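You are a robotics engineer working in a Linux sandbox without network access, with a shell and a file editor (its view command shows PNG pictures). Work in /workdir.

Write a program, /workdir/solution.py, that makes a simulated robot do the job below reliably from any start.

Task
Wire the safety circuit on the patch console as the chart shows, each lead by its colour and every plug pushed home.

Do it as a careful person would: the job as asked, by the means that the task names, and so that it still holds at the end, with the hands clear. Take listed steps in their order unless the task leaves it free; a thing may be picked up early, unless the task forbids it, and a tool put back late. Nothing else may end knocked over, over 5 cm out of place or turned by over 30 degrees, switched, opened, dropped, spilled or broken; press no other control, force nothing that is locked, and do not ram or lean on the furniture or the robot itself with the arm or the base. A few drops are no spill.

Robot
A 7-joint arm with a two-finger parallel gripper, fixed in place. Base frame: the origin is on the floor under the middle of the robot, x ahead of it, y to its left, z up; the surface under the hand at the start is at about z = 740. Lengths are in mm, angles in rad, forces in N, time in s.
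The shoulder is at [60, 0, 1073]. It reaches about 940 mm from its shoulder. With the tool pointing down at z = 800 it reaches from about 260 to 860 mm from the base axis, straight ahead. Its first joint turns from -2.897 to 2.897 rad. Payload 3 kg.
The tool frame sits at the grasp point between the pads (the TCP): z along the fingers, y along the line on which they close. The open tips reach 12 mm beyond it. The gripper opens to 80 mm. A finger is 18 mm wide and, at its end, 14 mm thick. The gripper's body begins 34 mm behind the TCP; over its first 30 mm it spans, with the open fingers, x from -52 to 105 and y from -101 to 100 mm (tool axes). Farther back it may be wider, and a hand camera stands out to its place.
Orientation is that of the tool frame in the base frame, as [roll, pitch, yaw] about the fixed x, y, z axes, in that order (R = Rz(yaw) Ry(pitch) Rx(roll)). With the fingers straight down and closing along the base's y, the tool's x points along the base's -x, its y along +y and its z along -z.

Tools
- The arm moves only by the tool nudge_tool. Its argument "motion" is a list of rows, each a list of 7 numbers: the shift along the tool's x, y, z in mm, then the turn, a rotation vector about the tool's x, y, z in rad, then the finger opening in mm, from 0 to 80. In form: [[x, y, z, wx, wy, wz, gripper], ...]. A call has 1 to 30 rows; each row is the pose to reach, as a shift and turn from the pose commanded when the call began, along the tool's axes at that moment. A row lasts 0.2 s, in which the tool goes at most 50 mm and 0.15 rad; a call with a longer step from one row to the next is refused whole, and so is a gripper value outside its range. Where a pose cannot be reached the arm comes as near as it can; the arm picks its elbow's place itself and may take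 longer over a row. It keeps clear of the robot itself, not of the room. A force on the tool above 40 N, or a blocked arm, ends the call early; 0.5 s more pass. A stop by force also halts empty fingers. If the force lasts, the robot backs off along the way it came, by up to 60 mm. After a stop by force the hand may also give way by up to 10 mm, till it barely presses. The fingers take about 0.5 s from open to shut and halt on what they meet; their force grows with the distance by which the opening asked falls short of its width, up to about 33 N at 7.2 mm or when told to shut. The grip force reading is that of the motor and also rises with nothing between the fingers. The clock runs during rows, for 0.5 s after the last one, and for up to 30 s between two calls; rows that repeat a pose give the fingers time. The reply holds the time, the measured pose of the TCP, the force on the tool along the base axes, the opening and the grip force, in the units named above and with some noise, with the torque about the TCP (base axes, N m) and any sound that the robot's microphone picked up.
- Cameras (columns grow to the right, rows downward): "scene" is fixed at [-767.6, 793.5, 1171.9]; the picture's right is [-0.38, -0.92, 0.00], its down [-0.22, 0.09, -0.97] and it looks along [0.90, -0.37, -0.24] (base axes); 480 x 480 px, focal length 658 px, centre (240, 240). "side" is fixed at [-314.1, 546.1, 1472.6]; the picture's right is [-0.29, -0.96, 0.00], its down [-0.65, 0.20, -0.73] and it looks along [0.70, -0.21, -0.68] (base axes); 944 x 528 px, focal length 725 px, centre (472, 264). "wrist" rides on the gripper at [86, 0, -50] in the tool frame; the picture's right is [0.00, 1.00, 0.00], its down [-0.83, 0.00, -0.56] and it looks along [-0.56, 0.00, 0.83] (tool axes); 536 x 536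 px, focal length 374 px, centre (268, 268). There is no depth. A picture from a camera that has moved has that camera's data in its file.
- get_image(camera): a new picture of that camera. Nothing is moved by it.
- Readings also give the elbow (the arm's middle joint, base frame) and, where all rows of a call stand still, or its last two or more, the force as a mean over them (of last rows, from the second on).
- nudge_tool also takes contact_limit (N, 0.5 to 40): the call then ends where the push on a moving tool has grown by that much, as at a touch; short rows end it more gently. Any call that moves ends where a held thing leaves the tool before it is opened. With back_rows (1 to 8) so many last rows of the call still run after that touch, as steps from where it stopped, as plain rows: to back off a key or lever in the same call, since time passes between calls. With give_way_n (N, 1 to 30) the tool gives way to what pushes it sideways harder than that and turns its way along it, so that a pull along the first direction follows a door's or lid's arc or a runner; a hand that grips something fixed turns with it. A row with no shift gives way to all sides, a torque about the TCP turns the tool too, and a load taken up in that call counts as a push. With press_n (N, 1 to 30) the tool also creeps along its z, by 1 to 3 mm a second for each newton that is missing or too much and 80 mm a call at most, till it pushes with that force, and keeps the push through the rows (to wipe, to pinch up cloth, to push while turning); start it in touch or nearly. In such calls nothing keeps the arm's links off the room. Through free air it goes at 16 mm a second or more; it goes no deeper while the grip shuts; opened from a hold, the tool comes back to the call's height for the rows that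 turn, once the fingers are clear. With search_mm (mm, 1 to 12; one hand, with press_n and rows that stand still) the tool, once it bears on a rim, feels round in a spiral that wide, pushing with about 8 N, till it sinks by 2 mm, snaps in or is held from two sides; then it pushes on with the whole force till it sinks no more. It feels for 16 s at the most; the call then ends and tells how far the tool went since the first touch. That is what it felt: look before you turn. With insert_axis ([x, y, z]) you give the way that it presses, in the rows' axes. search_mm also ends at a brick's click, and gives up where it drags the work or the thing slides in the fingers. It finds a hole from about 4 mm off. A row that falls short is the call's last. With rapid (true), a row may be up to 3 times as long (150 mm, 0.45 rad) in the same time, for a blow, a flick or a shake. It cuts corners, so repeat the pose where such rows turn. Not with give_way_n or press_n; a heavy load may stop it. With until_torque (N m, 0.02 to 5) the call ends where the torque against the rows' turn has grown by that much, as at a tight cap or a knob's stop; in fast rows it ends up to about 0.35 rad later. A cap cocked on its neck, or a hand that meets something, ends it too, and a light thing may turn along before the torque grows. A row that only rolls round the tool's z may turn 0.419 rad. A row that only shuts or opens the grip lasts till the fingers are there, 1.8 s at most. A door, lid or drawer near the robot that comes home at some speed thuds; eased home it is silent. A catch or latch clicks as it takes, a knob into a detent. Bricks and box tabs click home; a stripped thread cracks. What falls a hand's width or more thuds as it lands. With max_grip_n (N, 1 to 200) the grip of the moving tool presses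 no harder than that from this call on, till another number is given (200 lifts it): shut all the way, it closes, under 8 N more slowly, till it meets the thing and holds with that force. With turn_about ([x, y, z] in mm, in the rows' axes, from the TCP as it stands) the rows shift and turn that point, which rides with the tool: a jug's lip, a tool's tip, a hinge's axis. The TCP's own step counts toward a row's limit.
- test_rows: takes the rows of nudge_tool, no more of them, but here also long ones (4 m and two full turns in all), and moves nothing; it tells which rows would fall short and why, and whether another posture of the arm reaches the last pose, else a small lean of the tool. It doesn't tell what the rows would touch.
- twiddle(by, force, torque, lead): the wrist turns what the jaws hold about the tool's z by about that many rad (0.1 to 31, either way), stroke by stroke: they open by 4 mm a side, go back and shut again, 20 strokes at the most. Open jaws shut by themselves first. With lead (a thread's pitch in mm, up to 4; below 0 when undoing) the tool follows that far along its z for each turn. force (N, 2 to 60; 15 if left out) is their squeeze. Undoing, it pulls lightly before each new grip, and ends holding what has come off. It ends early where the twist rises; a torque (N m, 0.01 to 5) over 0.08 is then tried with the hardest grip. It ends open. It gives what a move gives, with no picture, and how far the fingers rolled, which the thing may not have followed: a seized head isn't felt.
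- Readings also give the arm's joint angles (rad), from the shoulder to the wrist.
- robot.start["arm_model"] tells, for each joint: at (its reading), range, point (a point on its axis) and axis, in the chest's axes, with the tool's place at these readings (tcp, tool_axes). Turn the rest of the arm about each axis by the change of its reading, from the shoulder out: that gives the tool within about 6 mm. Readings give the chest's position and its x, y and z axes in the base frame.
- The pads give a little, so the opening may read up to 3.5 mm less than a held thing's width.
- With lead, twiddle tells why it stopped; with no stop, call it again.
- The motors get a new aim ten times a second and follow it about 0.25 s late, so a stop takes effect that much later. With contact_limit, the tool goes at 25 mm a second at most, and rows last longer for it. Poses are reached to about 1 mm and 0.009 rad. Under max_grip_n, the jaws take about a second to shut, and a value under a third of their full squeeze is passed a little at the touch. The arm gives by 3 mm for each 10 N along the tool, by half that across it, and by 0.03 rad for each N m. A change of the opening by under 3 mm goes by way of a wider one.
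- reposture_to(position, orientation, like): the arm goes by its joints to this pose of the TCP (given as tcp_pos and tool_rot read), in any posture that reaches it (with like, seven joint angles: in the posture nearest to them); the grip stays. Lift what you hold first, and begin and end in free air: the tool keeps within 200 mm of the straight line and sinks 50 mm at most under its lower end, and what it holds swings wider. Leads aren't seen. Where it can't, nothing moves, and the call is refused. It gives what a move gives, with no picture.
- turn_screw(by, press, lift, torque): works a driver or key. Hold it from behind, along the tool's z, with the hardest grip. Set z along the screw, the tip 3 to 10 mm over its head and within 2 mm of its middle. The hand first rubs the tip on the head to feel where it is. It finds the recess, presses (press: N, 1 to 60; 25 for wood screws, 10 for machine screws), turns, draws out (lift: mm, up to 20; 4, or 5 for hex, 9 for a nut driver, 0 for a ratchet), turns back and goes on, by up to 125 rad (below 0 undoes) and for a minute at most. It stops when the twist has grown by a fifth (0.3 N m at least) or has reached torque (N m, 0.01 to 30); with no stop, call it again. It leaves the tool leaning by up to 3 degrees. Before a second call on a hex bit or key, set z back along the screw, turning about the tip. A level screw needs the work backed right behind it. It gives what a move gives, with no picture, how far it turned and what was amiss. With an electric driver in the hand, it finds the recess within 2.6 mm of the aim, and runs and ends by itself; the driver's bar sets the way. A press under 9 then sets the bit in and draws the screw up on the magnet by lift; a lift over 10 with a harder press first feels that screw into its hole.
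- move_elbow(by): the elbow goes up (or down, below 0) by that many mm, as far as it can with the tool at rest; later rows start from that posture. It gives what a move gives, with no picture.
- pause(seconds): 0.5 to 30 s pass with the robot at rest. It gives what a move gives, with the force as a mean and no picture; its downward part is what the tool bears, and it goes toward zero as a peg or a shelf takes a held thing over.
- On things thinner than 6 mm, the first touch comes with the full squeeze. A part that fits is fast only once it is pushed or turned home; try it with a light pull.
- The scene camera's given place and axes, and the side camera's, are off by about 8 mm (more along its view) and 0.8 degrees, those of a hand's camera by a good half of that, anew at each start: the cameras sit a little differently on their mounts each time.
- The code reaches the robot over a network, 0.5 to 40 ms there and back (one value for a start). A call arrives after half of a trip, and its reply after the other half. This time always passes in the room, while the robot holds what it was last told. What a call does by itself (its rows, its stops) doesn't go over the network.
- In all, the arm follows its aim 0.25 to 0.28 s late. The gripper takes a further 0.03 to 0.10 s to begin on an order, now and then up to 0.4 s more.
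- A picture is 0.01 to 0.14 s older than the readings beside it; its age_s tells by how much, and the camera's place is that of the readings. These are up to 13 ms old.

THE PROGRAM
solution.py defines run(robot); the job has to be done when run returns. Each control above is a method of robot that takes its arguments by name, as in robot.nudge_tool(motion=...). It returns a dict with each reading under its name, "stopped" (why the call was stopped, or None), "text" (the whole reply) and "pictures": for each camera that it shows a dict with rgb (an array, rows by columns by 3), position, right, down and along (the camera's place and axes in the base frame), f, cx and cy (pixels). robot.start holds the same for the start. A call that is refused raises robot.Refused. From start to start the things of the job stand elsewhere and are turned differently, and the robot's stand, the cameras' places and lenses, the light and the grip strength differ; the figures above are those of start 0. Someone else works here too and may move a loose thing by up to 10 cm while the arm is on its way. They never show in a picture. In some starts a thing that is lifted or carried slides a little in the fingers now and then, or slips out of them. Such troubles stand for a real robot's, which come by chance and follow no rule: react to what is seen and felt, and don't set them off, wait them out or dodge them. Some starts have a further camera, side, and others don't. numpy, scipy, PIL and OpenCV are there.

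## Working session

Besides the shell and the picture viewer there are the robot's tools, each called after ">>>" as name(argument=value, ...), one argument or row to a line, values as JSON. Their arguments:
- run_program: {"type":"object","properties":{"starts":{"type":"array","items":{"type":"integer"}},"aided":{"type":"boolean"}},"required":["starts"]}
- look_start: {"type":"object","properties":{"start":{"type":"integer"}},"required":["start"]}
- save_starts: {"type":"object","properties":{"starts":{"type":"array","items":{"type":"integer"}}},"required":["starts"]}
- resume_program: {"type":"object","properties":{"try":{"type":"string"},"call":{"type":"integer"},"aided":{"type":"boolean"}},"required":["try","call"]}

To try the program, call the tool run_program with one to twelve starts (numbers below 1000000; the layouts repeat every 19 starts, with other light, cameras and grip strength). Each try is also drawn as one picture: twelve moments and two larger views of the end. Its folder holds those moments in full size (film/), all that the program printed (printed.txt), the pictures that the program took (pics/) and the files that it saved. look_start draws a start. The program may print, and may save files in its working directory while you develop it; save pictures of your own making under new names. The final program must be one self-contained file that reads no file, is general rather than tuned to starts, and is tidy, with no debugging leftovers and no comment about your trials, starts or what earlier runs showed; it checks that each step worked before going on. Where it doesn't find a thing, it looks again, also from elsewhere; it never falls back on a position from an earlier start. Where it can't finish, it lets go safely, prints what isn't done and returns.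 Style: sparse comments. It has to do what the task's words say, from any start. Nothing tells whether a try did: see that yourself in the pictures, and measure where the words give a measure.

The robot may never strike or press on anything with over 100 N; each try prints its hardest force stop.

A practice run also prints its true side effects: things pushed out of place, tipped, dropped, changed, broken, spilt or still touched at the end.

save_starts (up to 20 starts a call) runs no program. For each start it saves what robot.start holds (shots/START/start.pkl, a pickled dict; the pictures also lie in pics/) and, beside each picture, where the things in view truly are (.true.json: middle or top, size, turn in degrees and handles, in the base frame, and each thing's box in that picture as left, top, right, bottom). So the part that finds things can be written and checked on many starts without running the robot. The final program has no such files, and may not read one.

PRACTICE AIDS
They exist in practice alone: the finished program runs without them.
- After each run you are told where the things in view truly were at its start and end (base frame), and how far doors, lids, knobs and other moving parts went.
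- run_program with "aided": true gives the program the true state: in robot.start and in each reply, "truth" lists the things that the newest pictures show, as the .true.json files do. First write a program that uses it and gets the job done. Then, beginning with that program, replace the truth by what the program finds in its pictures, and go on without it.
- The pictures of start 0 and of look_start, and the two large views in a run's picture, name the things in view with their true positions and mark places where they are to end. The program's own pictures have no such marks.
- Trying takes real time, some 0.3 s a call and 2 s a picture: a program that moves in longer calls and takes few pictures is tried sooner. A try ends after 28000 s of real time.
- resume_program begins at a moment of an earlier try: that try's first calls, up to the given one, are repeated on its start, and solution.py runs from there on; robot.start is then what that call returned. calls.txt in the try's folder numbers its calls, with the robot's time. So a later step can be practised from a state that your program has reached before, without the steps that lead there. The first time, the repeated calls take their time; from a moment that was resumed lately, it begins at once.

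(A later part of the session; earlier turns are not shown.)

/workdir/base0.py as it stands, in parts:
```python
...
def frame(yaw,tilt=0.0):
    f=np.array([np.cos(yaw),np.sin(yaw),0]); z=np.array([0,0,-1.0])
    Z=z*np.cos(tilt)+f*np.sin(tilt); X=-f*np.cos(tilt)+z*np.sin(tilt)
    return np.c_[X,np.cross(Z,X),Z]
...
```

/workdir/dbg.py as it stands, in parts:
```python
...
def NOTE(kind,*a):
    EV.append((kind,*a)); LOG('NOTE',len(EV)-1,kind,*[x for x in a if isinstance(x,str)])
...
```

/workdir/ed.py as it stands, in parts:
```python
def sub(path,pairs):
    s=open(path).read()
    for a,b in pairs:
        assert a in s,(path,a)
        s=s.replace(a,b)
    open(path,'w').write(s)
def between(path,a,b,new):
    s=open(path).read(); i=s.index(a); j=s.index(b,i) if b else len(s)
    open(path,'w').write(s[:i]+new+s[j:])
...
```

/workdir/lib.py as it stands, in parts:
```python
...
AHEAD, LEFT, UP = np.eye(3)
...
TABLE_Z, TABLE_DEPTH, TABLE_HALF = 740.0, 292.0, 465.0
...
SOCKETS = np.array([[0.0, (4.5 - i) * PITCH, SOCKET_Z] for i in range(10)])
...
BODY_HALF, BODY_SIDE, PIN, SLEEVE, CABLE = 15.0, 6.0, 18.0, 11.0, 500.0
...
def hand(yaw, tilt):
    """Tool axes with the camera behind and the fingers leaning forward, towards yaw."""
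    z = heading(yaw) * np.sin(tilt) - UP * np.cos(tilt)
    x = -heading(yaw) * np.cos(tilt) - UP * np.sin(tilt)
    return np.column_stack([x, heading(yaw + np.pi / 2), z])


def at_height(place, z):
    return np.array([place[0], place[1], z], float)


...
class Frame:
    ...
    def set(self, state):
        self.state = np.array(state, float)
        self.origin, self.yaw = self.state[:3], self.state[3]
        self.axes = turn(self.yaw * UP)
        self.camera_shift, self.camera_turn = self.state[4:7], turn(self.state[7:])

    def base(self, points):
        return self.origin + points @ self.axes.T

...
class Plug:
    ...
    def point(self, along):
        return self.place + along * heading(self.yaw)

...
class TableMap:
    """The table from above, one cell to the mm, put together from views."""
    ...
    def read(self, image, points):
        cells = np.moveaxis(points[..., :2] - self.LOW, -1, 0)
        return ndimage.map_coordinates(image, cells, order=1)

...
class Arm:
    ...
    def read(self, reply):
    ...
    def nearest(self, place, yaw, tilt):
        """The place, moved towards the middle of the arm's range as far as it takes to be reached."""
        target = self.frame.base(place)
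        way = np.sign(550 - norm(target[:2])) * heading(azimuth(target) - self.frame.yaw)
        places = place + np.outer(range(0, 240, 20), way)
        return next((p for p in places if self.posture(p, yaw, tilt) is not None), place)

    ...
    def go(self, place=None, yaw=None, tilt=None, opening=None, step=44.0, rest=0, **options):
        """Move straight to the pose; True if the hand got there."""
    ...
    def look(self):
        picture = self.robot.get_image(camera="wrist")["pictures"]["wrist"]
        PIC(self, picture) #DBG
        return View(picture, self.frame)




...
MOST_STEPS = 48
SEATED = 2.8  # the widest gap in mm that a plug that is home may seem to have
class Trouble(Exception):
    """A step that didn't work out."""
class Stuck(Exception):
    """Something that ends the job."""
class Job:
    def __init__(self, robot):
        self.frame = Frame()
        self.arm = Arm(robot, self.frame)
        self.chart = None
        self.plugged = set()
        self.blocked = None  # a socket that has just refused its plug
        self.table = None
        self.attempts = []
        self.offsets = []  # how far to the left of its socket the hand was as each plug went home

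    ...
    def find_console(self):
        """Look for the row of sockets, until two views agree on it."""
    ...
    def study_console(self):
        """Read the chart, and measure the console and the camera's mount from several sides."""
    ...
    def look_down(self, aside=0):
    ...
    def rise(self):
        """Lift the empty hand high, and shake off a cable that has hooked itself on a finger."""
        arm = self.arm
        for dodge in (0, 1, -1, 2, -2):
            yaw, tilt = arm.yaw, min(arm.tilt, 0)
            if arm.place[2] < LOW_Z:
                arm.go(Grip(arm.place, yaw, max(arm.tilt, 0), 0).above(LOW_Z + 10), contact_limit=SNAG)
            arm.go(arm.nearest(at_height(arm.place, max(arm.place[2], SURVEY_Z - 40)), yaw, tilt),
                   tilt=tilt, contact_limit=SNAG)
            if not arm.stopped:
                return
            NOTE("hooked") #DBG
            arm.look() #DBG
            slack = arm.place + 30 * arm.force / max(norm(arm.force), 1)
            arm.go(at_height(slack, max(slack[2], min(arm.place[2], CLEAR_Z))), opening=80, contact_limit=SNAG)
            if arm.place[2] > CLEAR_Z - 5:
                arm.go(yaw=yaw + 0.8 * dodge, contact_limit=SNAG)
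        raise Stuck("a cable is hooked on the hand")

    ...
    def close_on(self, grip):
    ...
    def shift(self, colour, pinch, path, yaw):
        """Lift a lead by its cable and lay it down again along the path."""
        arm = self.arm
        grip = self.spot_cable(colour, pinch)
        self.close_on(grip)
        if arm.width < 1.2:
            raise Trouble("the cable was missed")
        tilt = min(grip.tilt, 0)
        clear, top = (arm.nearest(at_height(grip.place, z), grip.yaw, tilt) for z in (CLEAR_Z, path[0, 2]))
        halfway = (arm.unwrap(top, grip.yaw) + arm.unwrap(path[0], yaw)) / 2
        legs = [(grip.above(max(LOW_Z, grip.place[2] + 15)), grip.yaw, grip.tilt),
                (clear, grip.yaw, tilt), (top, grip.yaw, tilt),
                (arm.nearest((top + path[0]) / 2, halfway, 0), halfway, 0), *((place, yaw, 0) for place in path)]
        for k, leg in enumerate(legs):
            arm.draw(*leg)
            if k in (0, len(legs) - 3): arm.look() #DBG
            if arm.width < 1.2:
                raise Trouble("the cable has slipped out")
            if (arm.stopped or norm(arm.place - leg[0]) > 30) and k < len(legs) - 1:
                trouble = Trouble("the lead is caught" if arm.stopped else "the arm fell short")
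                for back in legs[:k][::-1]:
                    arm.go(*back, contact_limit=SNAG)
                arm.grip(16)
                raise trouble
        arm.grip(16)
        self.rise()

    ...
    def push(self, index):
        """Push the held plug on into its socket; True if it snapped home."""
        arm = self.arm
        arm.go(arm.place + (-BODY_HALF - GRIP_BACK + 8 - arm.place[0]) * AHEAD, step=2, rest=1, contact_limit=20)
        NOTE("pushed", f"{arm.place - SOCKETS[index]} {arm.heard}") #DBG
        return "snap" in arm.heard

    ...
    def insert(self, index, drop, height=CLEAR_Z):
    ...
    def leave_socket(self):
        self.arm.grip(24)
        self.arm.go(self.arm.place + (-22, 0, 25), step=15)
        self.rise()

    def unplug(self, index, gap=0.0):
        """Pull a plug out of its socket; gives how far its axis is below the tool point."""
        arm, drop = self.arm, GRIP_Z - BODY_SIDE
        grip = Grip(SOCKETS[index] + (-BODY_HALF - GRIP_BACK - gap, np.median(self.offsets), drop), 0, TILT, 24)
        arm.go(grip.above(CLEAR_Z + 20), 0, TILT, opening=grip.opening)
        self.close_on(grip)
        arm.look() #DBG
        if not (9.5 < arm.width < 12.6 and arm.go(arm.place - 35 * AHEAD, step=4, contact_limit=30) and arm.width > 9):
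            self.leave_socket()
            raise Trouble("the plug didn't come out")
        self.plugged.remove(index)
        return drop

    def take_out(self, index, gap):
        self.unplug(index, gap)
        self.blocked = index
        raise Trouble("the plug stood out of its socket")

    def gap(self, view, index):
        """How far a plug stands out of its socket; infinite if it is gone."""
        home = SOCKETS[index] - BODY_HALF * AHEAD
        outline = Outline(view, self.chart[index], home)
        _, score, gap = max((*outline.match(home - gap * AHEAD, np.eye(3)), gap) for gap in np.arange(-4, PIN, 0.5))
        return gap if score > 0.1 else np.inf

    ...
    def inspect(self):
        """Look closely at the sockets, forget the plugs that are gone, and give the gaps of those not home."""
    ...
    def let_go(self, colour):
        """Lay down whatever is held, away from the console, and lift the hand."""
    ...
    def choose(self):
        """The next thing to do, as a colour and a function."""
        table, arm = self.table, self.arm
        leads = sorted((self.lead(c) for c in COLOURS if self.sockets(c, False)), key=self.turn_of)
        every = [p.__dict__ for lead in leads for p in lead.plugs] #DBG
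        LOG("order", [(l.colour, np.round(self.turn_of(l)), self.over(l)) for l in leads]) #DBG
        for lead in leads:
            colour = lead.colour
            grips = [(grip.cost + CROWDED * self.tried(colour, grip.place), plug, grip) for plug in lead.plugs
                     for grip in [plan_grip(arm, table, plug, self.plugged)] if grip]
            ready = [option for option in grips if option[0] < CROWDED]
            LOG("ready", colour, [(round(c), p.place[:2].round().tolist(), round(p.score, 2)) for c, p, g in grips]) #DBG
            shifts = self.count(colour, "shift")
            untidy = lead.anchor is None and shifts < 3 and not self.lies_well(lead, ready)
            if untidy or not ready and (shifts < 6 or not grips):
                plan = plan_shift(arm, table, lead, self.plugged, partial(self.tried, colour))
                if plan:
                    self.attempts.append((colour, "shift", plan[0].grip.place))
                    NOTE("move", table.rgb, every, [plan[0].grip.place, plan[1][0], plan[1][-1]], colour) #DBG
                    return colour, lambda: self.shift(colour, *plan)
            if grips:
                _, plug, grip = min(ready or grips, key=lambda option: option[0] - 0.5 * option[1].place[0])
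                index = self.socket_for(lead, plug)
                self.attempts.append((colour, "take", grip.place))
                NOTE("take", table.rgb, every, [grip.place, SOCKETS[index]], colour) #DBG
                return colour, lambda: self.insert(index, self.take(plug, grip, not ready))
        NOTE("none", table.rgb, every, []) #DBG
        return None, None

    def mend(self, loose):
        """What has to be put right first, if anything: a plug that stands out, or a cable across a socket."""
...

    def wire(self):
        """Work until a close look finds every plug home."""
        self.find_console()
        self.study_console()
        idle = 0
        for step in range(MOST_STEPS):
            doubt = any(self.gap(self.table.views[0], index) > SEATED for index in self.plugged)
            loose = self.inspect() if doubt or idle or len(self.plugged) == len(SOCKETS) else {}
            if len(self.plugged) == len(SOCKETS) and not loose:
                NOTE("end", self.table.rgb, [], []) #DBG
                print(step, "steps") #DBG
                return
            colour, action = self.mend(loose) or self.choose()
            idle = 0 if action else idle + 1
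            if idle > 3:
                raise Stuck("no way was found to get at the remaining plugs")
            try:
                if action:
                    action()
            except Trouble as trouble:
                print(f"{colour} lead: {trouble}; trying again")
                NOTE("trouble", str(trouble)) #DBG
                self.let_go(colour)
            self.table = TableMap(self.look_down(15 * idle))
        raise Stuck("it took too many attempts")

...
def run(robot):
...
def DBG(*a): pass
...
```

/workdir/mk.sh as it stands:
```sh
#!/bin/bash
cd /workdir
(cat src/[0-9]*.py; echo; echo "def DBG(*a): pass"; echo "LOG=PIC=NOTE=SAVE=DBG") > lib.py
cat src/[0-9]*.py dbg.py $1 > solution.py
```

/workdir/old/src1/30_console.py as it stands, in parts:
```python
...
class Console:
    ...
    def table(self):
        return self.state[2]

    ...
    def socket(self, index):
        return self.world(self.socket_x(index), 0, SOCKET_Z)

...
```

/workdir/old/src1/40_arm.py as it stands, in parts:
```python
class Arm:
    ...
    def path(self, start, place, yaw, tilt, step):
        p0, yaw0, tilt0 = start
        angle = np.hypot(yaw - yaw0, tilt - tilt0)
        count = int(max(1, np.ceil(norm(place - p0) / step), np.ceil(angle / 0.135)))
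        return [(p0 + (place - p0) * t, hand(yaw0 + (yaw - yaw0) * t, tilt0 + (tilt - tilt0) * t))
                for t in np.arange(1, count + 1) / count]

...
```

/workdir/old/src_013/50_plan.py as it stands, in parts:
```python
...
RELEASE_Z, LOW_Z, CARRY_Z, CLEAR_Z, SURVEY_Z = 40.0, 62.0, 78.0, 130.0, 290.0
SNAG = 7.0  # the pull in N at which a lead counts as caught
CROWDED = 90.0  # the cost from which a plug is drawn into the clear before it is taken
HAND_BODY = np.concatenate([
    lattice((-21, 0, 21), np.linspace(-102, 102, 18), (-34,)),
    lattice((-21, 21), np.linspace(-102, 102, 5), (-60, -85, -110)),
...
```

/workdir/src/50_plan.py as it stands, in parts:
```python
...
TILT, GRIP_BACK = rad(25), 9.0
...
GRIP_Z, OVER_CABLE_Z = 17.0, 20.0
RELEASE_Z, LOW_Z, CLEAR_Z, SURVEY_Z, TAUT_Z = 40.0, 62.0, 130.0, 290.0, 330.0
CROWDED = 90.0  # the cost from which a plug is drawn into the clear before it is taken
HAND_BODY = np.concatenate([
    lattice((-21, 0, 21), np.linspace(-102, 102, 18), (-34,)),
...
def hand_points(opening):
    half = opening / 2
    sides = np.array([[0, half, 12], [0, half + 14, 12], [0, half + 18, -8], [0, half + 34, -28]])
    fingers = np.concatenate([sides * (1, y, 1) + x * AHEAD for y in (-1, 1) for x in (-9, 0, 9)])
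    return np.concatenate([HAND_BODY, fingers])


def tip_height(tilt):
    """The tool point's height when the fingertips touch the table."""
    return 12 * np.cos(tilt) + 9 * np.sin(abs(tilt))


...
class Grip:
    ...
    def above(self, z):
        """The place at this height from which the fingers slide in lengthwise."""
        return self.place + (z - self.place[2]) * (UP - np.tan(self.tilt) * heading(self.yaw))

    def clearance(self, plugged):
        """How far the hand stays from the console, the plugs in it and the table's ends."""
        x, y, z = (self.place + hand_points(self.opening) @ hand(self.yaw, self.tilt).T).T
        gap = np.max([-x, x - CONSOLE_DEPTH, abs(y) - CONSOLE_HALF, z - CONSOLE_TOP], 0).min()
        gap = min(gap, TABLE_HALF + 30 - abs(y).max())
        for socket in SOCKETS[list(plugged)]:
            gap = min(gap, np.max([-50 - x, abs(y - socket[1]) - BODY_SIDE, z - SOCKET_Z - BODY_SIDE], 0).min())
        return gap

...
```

```bash
cd /workdir && cat src/10_view.py src/20_console.py; cat dbg.py ed.py mkres.py
```

```text
class Frame:
    """The console's place and yaw in the base frame, and the error of the hand camera's mount."""

    def __init__(self, state=(0, 0, TABLE_Z, 0, 0, 0, 0, 0, 0, 0)):
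        self.set(state)

    def set(self, state):
        self.state = np.array(state, float)
        self.origin, self.yaw = self.state[:3], self.state[3]
        self.axes = turn(self.yaw * UP)
        self.camera_shift, self.camera_turn = self.state[4:7], turn(self.state[7:])

    def base(self, points):
        return self.origin + points @ self.axes.T

    def local(self, points):
        return (points - self.origin) @ self.axes


def on_table(points):
    x, y = points[..., 0], abs(points[..., 1])
    return (x > -TABLE_DEPTH) & (y < TABLE_HALF) & ((x < -1) | (y > CONSOLE_HALF + 25))


class View:
    """A picture of the hand camera."""

    def __init__(self, picture, frame):
        self.rgb = np.ascontiguousarray(picture["rgb"])
        self.given_place = np.array(picture["position"], float)
        axes = np.column_stack([picture["right"], picture["down"], picture["along"]])
        self.given_axes = Rotation.from_matrix(axes).as_matrix()
        self.f = float(picture["f"])
        self.centre = np.array([picture["cx"], picture["cy"]]) - 0.5
        self.size = np.array(self.rgb.shape[1::-1])
        self.frame = frame

    def pose(self, frame=None):
        frame = frame or self.frame
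        place = frame.local(self.given_place + self.given_axes @ frame.camera_shift)
        return place, frame.axes.T @ self.given_axes @ frame.camera_turn

    def project(self, points, frame=None):
        place, axes = self.pose(frame)
        q = (points - place) @ axes
        return q[..., :2] / np.maximum(q[..., 2:], 1e-3) * self.f + self.centre

    def rays(self, pixels):
        flat = (np.asarray(pixels, float) - self.centre) / self.f
        return np.concatenate([flat, np.ones_like(flat[..., :1])], -1) @ self.pose()[1].T

    def shows(self, points):
        """Which points lie in the picture, and not behind the wide open fingers."""
        pixels = self.project(points)
        u, v = np.moveaxis((pixels - self.centre) / self.f, -1, 0)
        inside = np.all((pixels >= 2) & (pixels <= self.size - 3), -1)
        return inside & ((v < 0.25) | (abs(u) < 0.33))

    @cached_property
    def tint(self):
        """The colour of the bare table in this picture."""
        grid = lattice(np.arange(-TABLE_DEPTH, 0, 4), np.arange(-TABLE_HALF, TABLE_HALF, 4))
        shown = grid[self.shows(grid) & on_table(grid)]
        return np.maximum(np.median(self.sample(shown[None])[0] if len(shown) else self.rgb.reshape(-1, 3), 0), 1)

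    def sample(self, points):
        pixels = np.clip(self.project(points), -9, 9999).astype(np.float32)
        return cv2.remap(self.rgb, pixels[..., 0], pixels[..., 1], cv2.INTER_LINEAR)


def round_spots(view, contrast, thinnest):
    """Centre pixel and the two half axes of each compact spot of ink."""
    grey = view.rgb.min(2)
    paper = cv2.morphologyEx(grey, cv2.MORPH_CLOSE, disc(14))
    ink = cv2.morphologyEx((grey < contrast * paper).astype(np.uint8), cv2.MORPH_OPEN, disc(thinnest))
    for outline in cv2.findContours(ink, cv2.RETR_EXTERNAL, cv2.CHAIN_APPROX_NONE)[0]:
        m = cv2.moments(outline)
        if m["m00"] >= max(6, 0.82 * cv2.contourArea(cv2.convexHull(outline))):
            spread = np.linalg.eigvalsh([[m["mu20"], m["mu11"]], [m["mu11"], m["mu02"]]]) / m["m00"]
            yield np.array([m["m10"], m["m01"]]) / m["m00"], 2 * np.sqrt(np.maximum(spread, 0)) + 0.5


@dataclass
class Row:
    """Evenly spaced rings: how many were seen, their span in pitches, their middle and the yaw into the face."""
    count: int = 0
    span: int = 0
    middle: np.ndarray | None = None
    facing: float = 0.0


def socket_row(view):
    """The longest row of rings, which unlike the chart's dots are mostly black."""
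    camera, spots, black = view.pose()[0], [], []
    smooth = cv2.blur(view.rgb, (3, 3)).astype(float)
    ratio = smooth / np.maximum(cv2.dilate(smooth, disc(9)), 1)
    for pixel, half_axes in round_spots(view, 0.62, 1):
        ray = view.rays(pixel)
        depth = (RING_Z - camera[2]) / min(ray[2], -1e-3)
        short, long = half_axes * depth / view.f
        if 0.65 * RING < long < 1.5 * RING and short > 0.25 * RING:
            spots.append(camera + ray * depth)
            black.append(np.ptp(ratio[int(round(pixel[1])), int(round(pixel[0]))]) < 0.15)
    best = Row()
    for (a, b), span in itertools.product(itertools.combinations(spots, 2), range(3, len(RINGS))):
        if abs(norm(b - a) / span / PITCH - 1) > 0.1:
            continue
        gaps = norm(np.linspace(a, b, span + 1)[:, None] - spots, axis=2)
        hits = gaps.argmin(1)[gaps.min(1) < 4]
        if len(hits) > best.count and np.mean(np.take(black, hits)) > 0.55:
            facing = np.cross(UP, b - a)
            best = Row(len(hits), span, (a + b) / 2, azimuth(facing * np.sign(facing @ (a - camera))))
    return best


def peak(scores):
    """Column and row of the highest score to a fraction of a pixel, or None on the border."""
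    y, x = np.unravel_index(scores.argmax(), scores.shape)
    if not (0 < y < scores.shape[0] - 1 and 0 < x < scores.shape[1] - 1):
        return None
    offsets = [(a - c) / (2 * (a - 2 * b + c) - 1e-9) for a, b, c in (scores[y, x - 1:x + 2], scores[y - 1:y + 2, x])]
    return np.array([x, y]) + offsets


def find_ring(view, ring, reach, step=0.25):
    """The pixel of a socket's ring, looked for within reach of its expected place."""
    g = np.arange(-9 - reach, 9 + reach + step / 2, step)
    patch = ring + g[None, :, None] * LEFT + g[:, None, None] * UP
    if not view.shows(patch[::len(g) - 1, ::len(g) - 1]).all():
        return None
    g = np.arange(-9, 9 + step / 2, step)
    r = np.hypot(g[None], g[:, None])
    template = np.clip((r - RING) * 1.5 + 0.5, 0, 1) + 0.35 * np.exp(-((r - 2.7) / 0.7) ** 2)
    grey = view.sample(patch).min(2).astype(np.float32)
    scores = cv2.matchTemplate(grey, template.astype(np.float32), cv2.TM_CCOEFF_NORMED)
    at = peak(scores)
    if at is None or scores.max() < 0.82:
        return None
    return view.project(ring + np.array([0, *(at * step - reach)]))


def calibrate(frame, views):
    """Fit the frame to the rings in the views; True if enough of them were seen and agree."""
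    def misses(state):
        trial = Frame(state)
        rows = [(state[2:3] - TABLE_Z) / 0.5, state[4:7] / 4.0, state[7:] / 0.01]
        for view, rings, pixels in sightings:
            miss = view.project(rings, trial) - pixels
            rows += [miss.mean(0) / 0.35, (miss - miss.mean(0)).ravel() / 0.2]
        return np.concatenate(rows)

    for reach in (18, 10, 4, 2):
        sightings = []
        for view in views:
            found = [(ring, find_ring(view, ring, reach)) for ring in RINGS]
            found = [(ring, pixel) for ring, pixel in found if pixel is not None]
            if found:
                sightings.append((view, *map(np.array, zip(*found))))
        fit = least_squares(misses, frame.state, loss="soft_l1", x_scale="jac")
        frame.set(fit.x)
    seen = {tuple(ring) for _, rings, _ in sightings for ring in rings}
    return len(sightings) >= 4 and len(seen) == len(RINGS) and np.median(abs(fit.fun)) < 1


# The leads' hues, in a picture that has been divided by the table's colour.
HUES = {"red": (0.46, -0.25, -0.21), "yellow": (0.32, 0.20, -0.52),
        "green": (-0.37, 0.34, 0.03), "blue": (-0.49, -0.20, 0.69)}


def colour_scores(ratio, ground, fringe=2):
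    """For each colour, about 1 where the picture has it and 0 on a ground of the given brightness."""
    level = ratio.mean(-1)
    chroma = (ratio - level[..., None]) / (level[..., None] + 0.1)
    scores = {}
    for colour, hue in HUES.items():
        along = chroma @ hue / norm(hue)
        across = np.sqrt(np.maximum((chroma ** 2).sum(-1) - along ** 2, 0))
        scores[colour] = np.clip((along - 0.6 * across) / norm(hue), 0, 1)
    # Black plastic is bluer than a shadow on the table, and blur makes a thin cable paler than it is.
    darkness = 1 - ratio[..., :2].mean(-1) / ground
    darkness += 0.5 * np.maximum(0, darkness - cv2.GaussianBlur(darkness, (0, 0), 2.5))
    cool = np.clip(chroma[..., 2] - chroma[..., 0], -0.2, 0.2)
    coloured = cv2.dilate(np.clip(3 * np.max(list(scores.values()), 0) - 1.2, 0, 1), disc(fringe))
    scores["black"] = np.clip(0.56 + 2 * (darkness + 2 * cool - 0.66), 0, 1) * (1 - coloured)
    return scores


def read_chart(view):
    """The colours of the chart's ten terminal dots from left to right, or None."""
    count = len(SOCKETS)
    spots = np.array([pixel for pixel, (short, long) in round_spots(view, 0.72, 2)
                      if long < 12 and long < 1.9 * short]).reshape(-1, 2)
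    smooth = cv2.blur(view.rgb, (3, 3)).astype(float)
    scores = colour_scores(smooth / np.maximum(cv2.dilate(smooth, disc(9)), 1), 1.0)
    even = np.linspace(0, 1, count)
    for a, b in itertools.permutations(spots, 2):
        if view.rays(a)[1] - view.rays(b)[1] < 0.25 or abs(a[1] - b[1]) > 0.5 * abs(a[0] - b[0]):
            continue
        for skew in np.linspace(-0.4, 0.4, 17):
            marks = a + np.outer(even * (1 + skew) / (1 + skew * even), b - a)
            gaps = norm(marks[:, None] - spots, axis=2)
            if gaps.min(1).max() < 0.008 * norm(b - a) + 1:
                dots = spots[gaps.argmin(1)].round().astype(int)
                colours = [max(COLOURS, key=lambda c: scores[c][v, u]) for u, v in dots]
                if sorted(colours) == sorted(2 * COLOURS):
                    return colours
    return None


import pickle, time, os
np.set_printoptions(precision=2,suppress=True,linewidth=220)
_log=None
EV=[]
def LOG(*a):
    global _log
    if _log is None: _log=open('log.txt','w')
    print(*a,file=_log,flush=True)
def DBG(a,what,miss):
    extra=[l for l in a.reply['text'].split('\n') if l.split(':')[0] not in ('clock','tcp_pos','tool_rot','wrist_force','mean force','ft_torque','gripper_width','grip_force','joint angles','elbow','chest position','chest axes',"joints allow a turn about the tool's z of",'stops so far')]
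    LOG(f"  . {what} t={a.reply['clock']} {a.place.round(1)} y={np.degrees(a.yaw):.0f} t={np.degrees(a.tilt):.1f} e={(a.place-a.frame.local(a.aim)).round(1)} {np.degrees(norm(miss)):.1f} F={a.force.round(1)} w={a.width} q={a.joints} {extra if extra else ''}")
_n=[0]
def PIC(a,picture):
    p=dict(picture); p['rgb']=cv2.imencode('.png',np.ascontiguousarray(p['rgb']))[1]
    EV.append(('pic',p,a.base_place,a.base_axes,a.width)); LOG('  pic',len(EV)-1)
def NOTE(kind,*a):
    EV.append((kind,*a)); LOG('NOTE',len(EV)-1,kind,*[x for x in a if isinstance(x,str)])
def SAVE(frame):
    pickle.dump((EV,frame.state),open('ev.pkl','wb'))
def sub(path,pairs):
    s=open(path).read()
    for a,b in pairs:
        assert a in s,(path,a)
        s=s.replace(a,b)
    open(path,'w').write(s)
def between(path,a,b,new):
    s=open(path).read(); i=s.index(a); j=s.index(b,i) if b else len(s)
    open(path,'w').write(s[:i]+new+s[j:])
H,V,C,T,A,P,J=['src/'+n for n in('00_head.py','10_view.py','20_console.py','30_table.py','40_arm.py','50_plan.py','60_job.py')]
import sys,pickle,subprocess,numpy as np
from rp import *
run,at=sys.argv[1],int(sys.argv[2])
J=job(run,at); model=pickle.load(open('shots/0/start.pkl','rb'))['arm_model']
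model={k:np.array(v).tolist() for k,v in model.items()}
L=open(f'runs/{run}/log.txt',errors='ignore').read(); i=L.index(f'NOTE {at} '); t=re.findall(r' t=(\d+\.\d) \[',L[:i])[-1]
calls=[l.split() for l in open(f'runs/{run}/calls.txt') if l[0].isdigit()]
print('call',next(c[0] for c in calls if c[1]==t),'plugged',J.plugged)
open('res.py','w').write(f'''
def run(robot):
    robot.start["arm_model"]={model}
    job=Job(robot); job.frame.set({J.frame.state.tolist()}); job.chart={CHART}; job.plugged={J.plugged}; job.offsets=[0.0]
    job.find_console=lambda:None
    def study(): job.table=TableMap(job.look_down())
    job.study_console=study
    try: job.wire()
    except (Stuck,robot.Refused) as r: job.give_up(r)
    finally: SAVE(job.frame)
''')
subprocess.run(['./mk.sh','res.py'])
```

```bash
cd /workdir && cat src/30_table.py; ls runs | tail -30
```

```text
MAP_Z = 4.0
LINK = 4.0  # the spacing of the points along a cable


@dataclass
class Plug:
    colour: str
    place: np.ndarray
    yaw: float
    score: float = 1.0

    def point(self, along):
        return self.place + along * heading(self.yaw)

    def covers(self, points):
        offsets = (points - self.point(-4)) @ turn(self.yaw * UP)
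        return (abs(offsets[..., 0]) < 28) & (abs(offsets[..., 1]) < 10)


def plug_pattern():
    """Points round a plug seen from above, weighted by whether they should have its colour."""
    parts = [(lattice(np.arange(-13, 14, 2), np.arange(-4.5, 5, 1.5)), 0.50),
             (lattice(np.arange(-32, -16, 2), (-1, 0, 1)), 0.13),
             (lattice(np.arange(-13, 14, 2), (-10, 10)), -0.12),
             (lattice(np.arange(-27, -18, 2), (-6, 6)), -0.08),
             (lattice(np.arange(18, 29, 2), (-3, 0, 3)), -0.17)]
    weights = [np.full(len(points), share / len(points)) for points, share in parts]
    return np.concatenate([points for points, _ in parts]), np.concatenate(weights)


class TableMap:
    """The table from above, one cell to the mm, put together from views."""

    LOW = np.array([-TABLE_DEPTH - 20, -TABLE_HALF])
    PATTERN, WEIGHTS = plug_pattern()

    def __init__(self, views):
        """Each cell comes from the most central view that shows it."""
        xs, ys = np.arange(self.LOW[0], 60), np.arange(self.LOW[1], TABLE_HALF)
        grid = lattice(xs, ys, (MAP_Z,)).reshape(len(xs), len(ys), 3)
        self.views = sorted(views, key=lambda view: abs(view.pose()[0][1]))
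        self.source = np.full(grid.shape[:2], -1)
        ratio, ground = np.ones(grid.shape), np.ones(grid.shape[:2])
        for k, view in enumerate(self.views):
            seen = view.shows(grid) & on_table(grid)
            if seen.any():
                filled = ndimage.distance_transform_edt(~seen, return_distances=False, return_indices=True)
                part, own = view.sample(grid)[tuple(filled)] / view.tint, seen & (self.source < 0)
                level = np.clip(part[..., :2].mean(-1) * 100, 0, 255).astype(np.uint8)
                ratio[own], ground[own] = part[own], np.maximum(cv2.medianBlur(level, 51), 35)[own] / 100
                self.source[own] = k
        self.seen = self.source >= 0
        self.scores = {c: np.clip(2.5 * s - 0.9, 0, 1) * self.seen for c, s in colour_scores(ratio, ground).items()}
        self.taken = np.max(list(self.scores.values()), 0)
        self.rgb = np.clip(ratio * (120, 110, 88) * self.seen[..., None], 0, 255).astype(np.uint8) #DBG

    def eye(self, point):
        """The place of the camera that saw this point."""
        k = ndimage.map_coordinates(self.source, (point[:2] - self.LOW)[:, None], order=0)[0]
        return self.views[k].pose()[0]

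    def flat(self, point):
        """Where the map shows a point near the middle that is above the table."""
        return slide(self.views[0].pose()[0], point, MAP_Z)

    def read(self, image, points):
        cells = np.moveaxis(points[..., :2] - self.LOW, -1, 0)
        return ndimage.map_coordinates(image, cells, order=1)

    def evidence(self, colour):
        """1 on the colour, -1 on bare table, 0 where something else may hide it."""
        return self.scores[colour] - self.seen * (1 - self.taken)

    def room(self, colour):
        """The distance of each cell from the leads of the other colours."""
        others = np.max([score for c, score in self.scores.items() if c != colour], 0) > 0.5
        others = cv2.morphologyEx(others.astype(np.uint8), cv2.MORPH_OPEN, disc(1))
        return np.minimum(cv2.distanceTransform(1 - others, cv2.DIST_L2, 3), 200)

    def plugs(self, colour):
        """The plugs of a colour that lie on the table, the clearest first."""
        evidence = self.evidence(colour)
        thick = cv2.filter2D((evidence > 0.3).astype(np.float32), -1, disc(6) / disc(6).sum())
        seeds = np.argwhere(thick[::2, ::2] > 0.55) * 2 + self.LOW
        if not len(seeds):
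            return []
        seeds = np.column_stack([seeds, np.full(len(seeds), BODY_SIDE)])

        def match(places, yaw):
            return self.read(evidence, places[..., None, :] + self.PATTERN @ turn(yaw * UP).T) @ self.WEIGHTS

        yaws = rad(np.arange(0, 360, 10))
        fits = np.array([match(seeds, yaw) for yaw in yaws])
        found = []
        while fits.max() > 0.5 and len(found) < 5:
            k, i = np.unravel_index(fits.argmax(), fits.shape)
            x, y, yaw = descend(lambda p: -match(at_height(p, 0), p[2]), [*seeds[i, :2], yaws[k]], (1, 1, 0.08))
            place = np.array([x, y, BODY_SIDE])
            if not any(other.covers(place) for other in found):
                found.append(Plug(colour, place, wrap(yaw), float(match(place, yaw))))
            fits[:, found[-1].covers(seeds)] = fits[:, i] = 0
        return sorted(found, key=lambda p: -p.score)

    def trace(self, colour, start, yaw, beam=60):
        """Points along a cable, from the start as far as it can be followed."""
        evidence = cv2.GaussianBlur(self.evidence(colour), (0, 0), 1.0)
        bends = rad(np.arange(-24, 25, 6))
        paths, yaws, totals = at_height(start, MAP_Z)[None, None], np.array([yaw]), np.zeros(1)
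        best, best_total = paths[0], 0.0
        for _ in range(int(CABLE / LINK)):
            new_yaws = (yaws[:, None] + bends).ravel()
            parents = np.repeat(np.arange(len(yaws)), len(bends))
            tips = paths[parents, -1] + LINK * heading(new_yaws)
            fresh = norm(paths[parents, :-3] - tips[:, None], axis=2).min(1, initial=np.inf) > 3
            gains = np.minimum(self.read(evidence, tips), fresh) - 0.1 - 3 * np.tile(bends, len(yaws)) ** 2
            order = np.argsort(-(totals[parents] + gains))
            cells = np.column_stack([tips[order, :2] / 1.5, new_yaws[order] / 0.2]).round()
            keep = order[np.sort(np.unique(cells, axis=0, return_index=True)[1])][:beam]
            paths = np.concatenate([paths[parents[keep]], tips[keep, None]], 1)
            yaws, totals = new_yaws[keep], totals[parents[keep]] + gains[keep]
            if totals[0] > best_total:
                best, best_total = paths[0], totals[0]
            elif totals[0] < best_total - 5:
                break
        return best

    def cable(self, plug):
        return self.trace(plug.colour, plug.point(-BODY_HALF - SLEEVE), plug.yaw + np.pi)

    def band(self, line, radius):
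        """Marks the cells near a line."""
        cells = np.round(np.array(line)[:, :2] - self.LOW).astype(np.int32)[:, ::-1]
        blank = np.zeros(self.seen.shape, np.uint8)
        return cv2.polylines(blank, [np.ascontiguousarray(cells)], False, 1, int(2 * radius))

    def strays(self, colour, known):
        """Further pieces of a colour's cable, beside the known lines."""
        seeds = cv2.GaussianBlur(self.scores[colour], (0, 0), 1.0)
        seeds = (seeds > 0.6) * (seeds + np.minimum(self.room(colour), 20) / 10)
        unknown = np.ones(seeds.shape)
        for line in known:
            unknown *= 1 - self.band(line, 9)
        seeds *= unknown
        for _ in range(5):
            if not seeds.any():
                return
            seed = at_height(self.LOW + np.unravel_index(seeds.argmax(), seeds.shape), MAP_Z)
            yaw = max(rad(np.arange(0, 180, 10)),
                      key=lambda a: self.read(self.scores[colour], seed + np.outer(range(-9, 10), heading(a))).sum())
            line = np.concatenate([self.trace(colour, seed, yaw + np.pi)[::-1], self.trace(colour, seed, yaw)[1:]])
            seeds *= 1 - self.band([line[0], *line], 9)
            if len(line) > 12 and self.read(unknown, line).mean() > 0.6:
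                yield line

    def lying_on(self, plug, cable):
        """The colours of the cables that pass over this plug or its cable."""
        line = np.array([plug.point(BODY_HALF - 2), *cable])
        points = np.concatenate([np.linspace(a, b, int(norm(b - a)) + 1) for a, b in zip(line, line[1:])])
        hidden = self.read(self.scores[plug.colour], points) < 0.3
        return {c for c in COLOURS if (hidden & (self.read(self.scores[c], points) > 0.7)).sum() >= 3}

    def along_face(self, colour, socket, own):
        """The mm2 of a colour's cable close to the face round a socket, apart from the plugs in its own sockets."""
        points = lattice(np.arange(-20, -2), np.arange(-280, 280))
        weights = np.exp(-abs(points[:, 1] - self.flat(socket)[1]) / 120)
        weights *= abs(points[:, 1, None] - self.flat(own)[:, 1]).min(1, initial=np.inf) > 14
        return weights @ (self.read(self.scores[colour], points) > 0.6)


def descend(cost, start, steps):
    """A local minimum of the cost."""
    simplex = np.vstack([np.zeros(len(steps)), np.eye(len(steps))])
    start, steps = np.asarray(start, float), np.asarray(steps, float)
    options = {"initial_simplex": simplex, "xatol": 0.03, "fatol": np.inf, "maxfev": 300}
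    found = minimize(lambda x: cost(start + x * steps), simplex[0], method="Nelder-Mead", options=options)
    return start + found.x * steps


def plug_solids():
    """Corner points of the body, with its rounded edges, and of the sleeve."""
    signs = lattice((-1, 1), (-1, 1), (-1, 1))
    half = np.array([BODY_HALF, BODY_SIDE, BODY_SIDE])
    body = np.concatenate([signs * (half - 1.1 * (1 - axis)) for axis in np.eye(3)])
    ring = np.roll(heading(rad(np.arange(0, 360, 45))), 1, axis=1)
    sleeve = np.concatenate([4.2 * ring - BODY_HALF * AHEAD, 2.8 * ring - (BODY_HALF + SLEEVE) * AHEAD])
    return body, sleeve


class Outline:
    """Matches a plug's outline to the part of a view round its expected place."""

    SOLIDS, ZOOM = plug_solids(), 3

    def __init__(self, view, colour, place):
        self.view = view
        reach = 45 * view.f / norm(place - view.pose()[0])
        self.corner = np.clip(view.project(place) - reach, 0, view.size - 9).astype(int)
        (u, v), size = self.corner, int(2 * reach)
        ratio = cv2.resize(view.rgb[v:v + size, u:u + size], None, fx=self.ZOOM, fy=self.ZOOM) / view.tint
        scores = colour_scores(ratio, np.percentile(ratio[..., :2].mean(-1), 55), 4)
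        own, taken = (np.clip(2.5 * s - 0.9, 0, 1) for s in (scores[colour], np.max(list(scores.values()), 0)))
        self.evidence = (own - (1 - taken) - 0.1 * (taken - own)).astype(np.float32)

    def mask(self, place, axes):
        mask = np.zeros(self.evidence.shape, np.uint8)
        for solid in self.SOLIDS:
            pixels = (self.view.project(place + solid @ axes.T) - self.corner + 0.5) * self.ZOOM - 0.5
            hull = cv2.convexHull(np.clip(pixels * 16, -1e5, 1e5).round().astype(np.int32))
            cv2.fillConvexPoly(mask, hull, 1, shift=4)
        return mask

    def match(self, place, axes):
        """The evidence inside the outline: its sum and its mean."""
        mask = self.mask(place, axes)
        mean = cv2.mean(self.evidence, mask)[0]
        return mean * cv2.countNonZero(mask), mean


def refine_plug(view, plug):
    """The plug as a close view shows it."""
    outline = Outline(view, plug.colour, plug.place)

    def match(p):
        return outline.match(at_height(p, BODY_SIDE), turn(p[2] * UP))

    pose = [*plug.place[:2], plug.yaw]
    for size in (3, 1):
        pose = descend(lambda p: -match(p)[0], pose, size * np.array([1, 1, 0.05]))
    return Plug(plug.colour, at_height(pose, BODY_SIDE), wrap(pose[2]), match(pose)[1])


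017_start43
017_start48
017_start50
017_start52
018_start19
019_start23
019_start28
019_start34
019_start35
019_start37
019_start38
019_start40
019_start44
019_start49
019_start60
019_start69
019_start71
021_start199
021_start200
021_start201
021_start203
021_start204
021_start206
021_start207
021_start208
021_start209
021_start28
021_start66
021_start85
022_start209
```

```bash
cd /workdir && cat > /tmp/e1.py <<'EOF'
import sys; sys.path.insert(0,'/workdir')
from ed import *
s=open(P).read()
i=s.index('HAND_BODY = np'); j=s.index('def tip_height')
block=s[i:j]
s=s[:i]+'\n\n'+s[j:]
open(P,'w').write(s)
sub(A,[('''SNAG = 7.0  # the pull in N at which a lead counts as caught


''','''SNAG = 7.0  # the pull in N at which a lead counts as caught
ROOM_HALF = TABLE_HALF + 28  # a wall may stand beyond either end of the table
'''+block),
('''        """The place, moved towards the middle of the arm's range as far as it takes to be reached."""
        target = self.frame.base(place)
''','''        """The place, moved off the walls and as far towards the middle of the arm's range as it takes."""
        sides = hand_points(80) @ hand(yaw, tilt)[1]
        place = place + (np.clip(place[1], -ROOM_HALF - sides.min(), ROOM_HALF - sides.max()) - place[1]) * LEFT
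        target = self.frame.base(place)
''')])
sub(P,[('TABLE_HALF + 30 - abs(y).max()','ROOM_HALF + 2 - abs(y).max()')])
sub(J,[('''            if arm.width < 1.2:
                raise Trouble("the cable has slipped out")
''',''),
('''        self.blocked = None  # a socket''','''        self.firm = set()  # the plugs that were pressed once more at the end, with no pull on a lead since
        self.blocked = None  # a socket'''),
('''            NOTE("hooked") #DBG
''','''            self.firm.clear()
            NOTE("hooked") #DBG
''')])
between(J,'    def unplug(self','    def take_out','''    def hold(self, index, gap=0.0):
        """Close the fingers on a plug that is in its socket."""
        place = SOCKETS[index] + (-BODY_HALF - GRIP_BACK - gap, np.median(self.offsets), GRIP_Z - BODY_SIDE)
        grip = Grip(place, 0, TILT, 24)
        self.arm.go(grip.above(CLEAR_Z + 20), 0, TILT, opening=grip.opening)
        self.close_on(grip)

    def press(self, index):
        """Push a plug once more, for a pull on its lead may have drawn it out by too little to be seen."""
        arm = self.arm
        self.hold(index)
        held = arm.width > 9
        if held:
            self.push(index)
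        if held and (arm.stopped or arm.force[0] < -12):
            self.firm.add(index)
        self.leave_socket()
        if index not in self.firm:
            raise Trouble("the plug may not be home")

    def unplug(self, index, gap=0.0):
        """Pull a plug out of its socket; gives how far its axis is below the tool point."""
        arm = self.arm
        self.hold(index, gap)
        arm.look() #DBG
        if not (9.5 < arm.width < 12.6 and arm.go(arm.place - 35 * AHEAD, step=4, contact_limit=30) and arm.width > 9):
            self.leave_socket()
            raise Trouble("the plug didn't come out")
        self.plugged.remove(index)
        return GRIP_Z - BODY_SIDE

''')
between(J,'    def wire(self','def run(robot)','''    def attempt(self, colour, action):
        try:
            action()
        except Trouble as trouble:
            print(f"{colour} lead: {trouble}; trying again")
            NOTE("trouble", str(trouble)) #DBG
            self.let_go(colour)

    def wire(self):
        """Work until every plug has been pressed home and a close look finds it there."""
        self.find_console()
        self.study_console()
        idle = 0
        for _ in range(MOST_STEPS):
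            doubt = any(self.gap(self.table.views[0], index) > SEATED for index in self.plugged)
            loose = self.inspect() if doubt or idle or len(self.plugged) == len(SOCKETS) else {}
            if loose or len(self.plugged) < len(SOCKETS):
                self.firm.clear()
                step = self.mend(loose) or self.choose()
                idle = 0 if step else idle + 1
                if step:
                    self.attempt(*step)
                elif idle > 3:
                    raise Stuck("no way was found to get at the remaining plugs")
            elif self.firm != self.plugged:
                for index in sorted(self.plugged - self.firm):
                    self.attempt(self.chart[index], partial(self.press, index))
            else:
                NOTE("end", self.table.rgb, [], []) #DBG
                print(_, "steps") #DBG
                return
            self.table = TableMap(self.look_down(15 * idle))
        raise Stuck("it took too many attempts")

    def give_up(self, reason):
        done = self.firm if len(self.plugged) == len(SOCKETS) else self.plugged
        missing = [f"socket {i + 1} ({c})" for i, c in enumerate(self.chart or ()) if i not in done]
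        print(f"Not finished: {reason}. Not known to be wired: {', '.join(missing) or 'any socket'}.")
        if self.arm.opening < 80:
            self.arm.grip(min(80, self.arm.width + 12))
            self.arm.go(at_height(self.arm.place, max(self.arm.place[2], CLEAR_Z + 40)), contact_limit=SNAG)


''')
sub(J,[('''        return None, None
''','''        return None
'''),('"""The next thing to do, as a colour and a function."""','"""The next thing to do, as a colour and a function, or None."""')])
EOF
python /tmp/e1.py && ./mk.sh && python -c "import lib" && sed -n 1,16p src/50_plan.py && cat rp.py && grep -a "^NOTE" runs/021_start85/log.txt | tail -3; tail -3 runs/021_start85/calls.txt
```

```text
# A plug is held with the fingers leaning forward, so that the hand passes over the console.
TILT, GRIP_BACK = rad(25), 9.0
LOOK_TILT = rad(5)
GRIP_Z, OVER_CABLE_Z = 17.0, 20.0
RELEASE_Z, LOW_Z, CLEAR_Z, SURVEY_Z, TAUT_Z = 40.0, 62.0, 130.0, 290.0, 330.0
CROWDED = 90.0  # the cost from which a plug is drawn into the clear before it is taken


def tip_height(tilt):
    """The tool point's height when the fingertips touch the table."""
    return 12 * np.cos(tilt) + 9 * np.sin(abs(tilt))


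@dataclass
import ev,dv,lib,numpy as np,re,pickle,glob,os
from lib import *
np.set_printoptions(precision=1,suppress=True,linewidth=200)
CHART=['yellow','green','red','blue','green','black','red','yellow','black','blue']
def job(run,at):
    EV,F=ev.load(run); s=int(run.split('start')[1].split('_')[0])
    J=Job(dv.Fake(s if os.path.exists(f'shots/{s}') else s%19)); J.frame.set(F.state); J.chart=CHART
    pics=[i for i in range(at) if EV[i][0]=='pic'][-3:]
    J.views=[ev.view(EV,J.frame,i) for i in pics]
    J.table=TableMap(J.views)
    cur=None
    for e in EV[:at]:
        if e[0]=='take': cur=int(np.argmin(abs(SOCKETS[:,1]-e[3][1][1])))
        if e[0]=='pushed' and 'snap' in e[1]: J.plugged.add(cur)
    return J
NOTE 220 refined [-0.67  1.69  0.  ] 1.0 0.97
NOTE 226 pushed [-25.35  -0.01  11.01] heard: snap
NOTE 232 end
612 1259.1 s get_image
613 1261.2 s nudge_tool
614 1261.3 s get_image
```

```bash
cd /workdir && python mkres.py 021_start85 232
```

```text
call 613 plugged {0, 1, 2, 3, 4, 5, 6, 7, 8, 9}
```

>>> resume_program(
  try="021_start85",
  call=613,
)

```text
start 85: the program ran to its end; ended at 1488 s after 133 calls; force stops 0; side effects: none; picture: runs/023_start85/film.png
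truly, at the start (base frame, mm): red lead middle [619.0, 204.0, 743.0]; red plug middle [552.0, 334.0, 746.0], turned 111.0 degrees; red plug middle [591.0, 347.0, 746.0], turned 112.0 degrees; yellow lead middle [236.0, 397.0, 749.0]; yellow plug middle [309.0, 267.0, 746.0], turned -158.0 degrees; yellow plug middle [336.0, 297.0, 746.0], turned 8.0 degrees; green lead middle [515.0, 68.0, 743.0]; green plug middle [432.0, 188.0, 746.0], turned 96.0 degrees; green plug middle [469.0, 207.0, 746.0], turned 94.0 degrees; black lead middle [329.0, 404.0, 745.0]; black plug middle [457.0, 341.0, 746.0], turned -105.0 degrees; black plug middle [477.0, 384.0, 746.0], turned -166.0 degrees; blue lead middle [298.0, 402.0, 744.0]; blue plug middle [388.0, 291.0, 746.0], turned 56.0 degrees; blue plug middle [420.0, 316.0, 746.0], turned -36.0 degrees
truly, at the end (base frame, mm): red lead middle [405.0, 374.0, 760.0]; red plug middle [420.0, 526.0, 782.0], turned 124.0 degrees; red plug middle [556.0, 390.0, 782.0], turned -46.0 degrees; yellow lead middle [401.0, 395.0, 774.0]; yellow plug middle [590.0, 357.0, 782.0], turned 121.0 degrees; yellow plug middle [352.0, 594.0, 782.0], turned 135.0 degrees; green lead middle [366.0, 417.0, 764.0]; green plug middle [488.0, 458.0, 782.0], turned -59.0 degrees; green plug middle [387.0, 560.0, 782.0], turned 132.0 degrees; black lead middle [469.0, 304.0, 769.0]; black plug middle [624.0, 323.0, 782.0], turned 142.0 degrees; black plug middle [522.0, 425.0, 782.0], turned 162.0 degrees; blue lead middle [481.0, 301.0, 782.0]; blue plug middle [658.0, 289.0, 782.0], turned -46.0 degrees; blue plug middle [454.0, 492.0, 782.0], turned -41.0 degrees; wiring chart middle [734.0, 586.0, 908.0], turned -50.0 degrees
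1 steps
```

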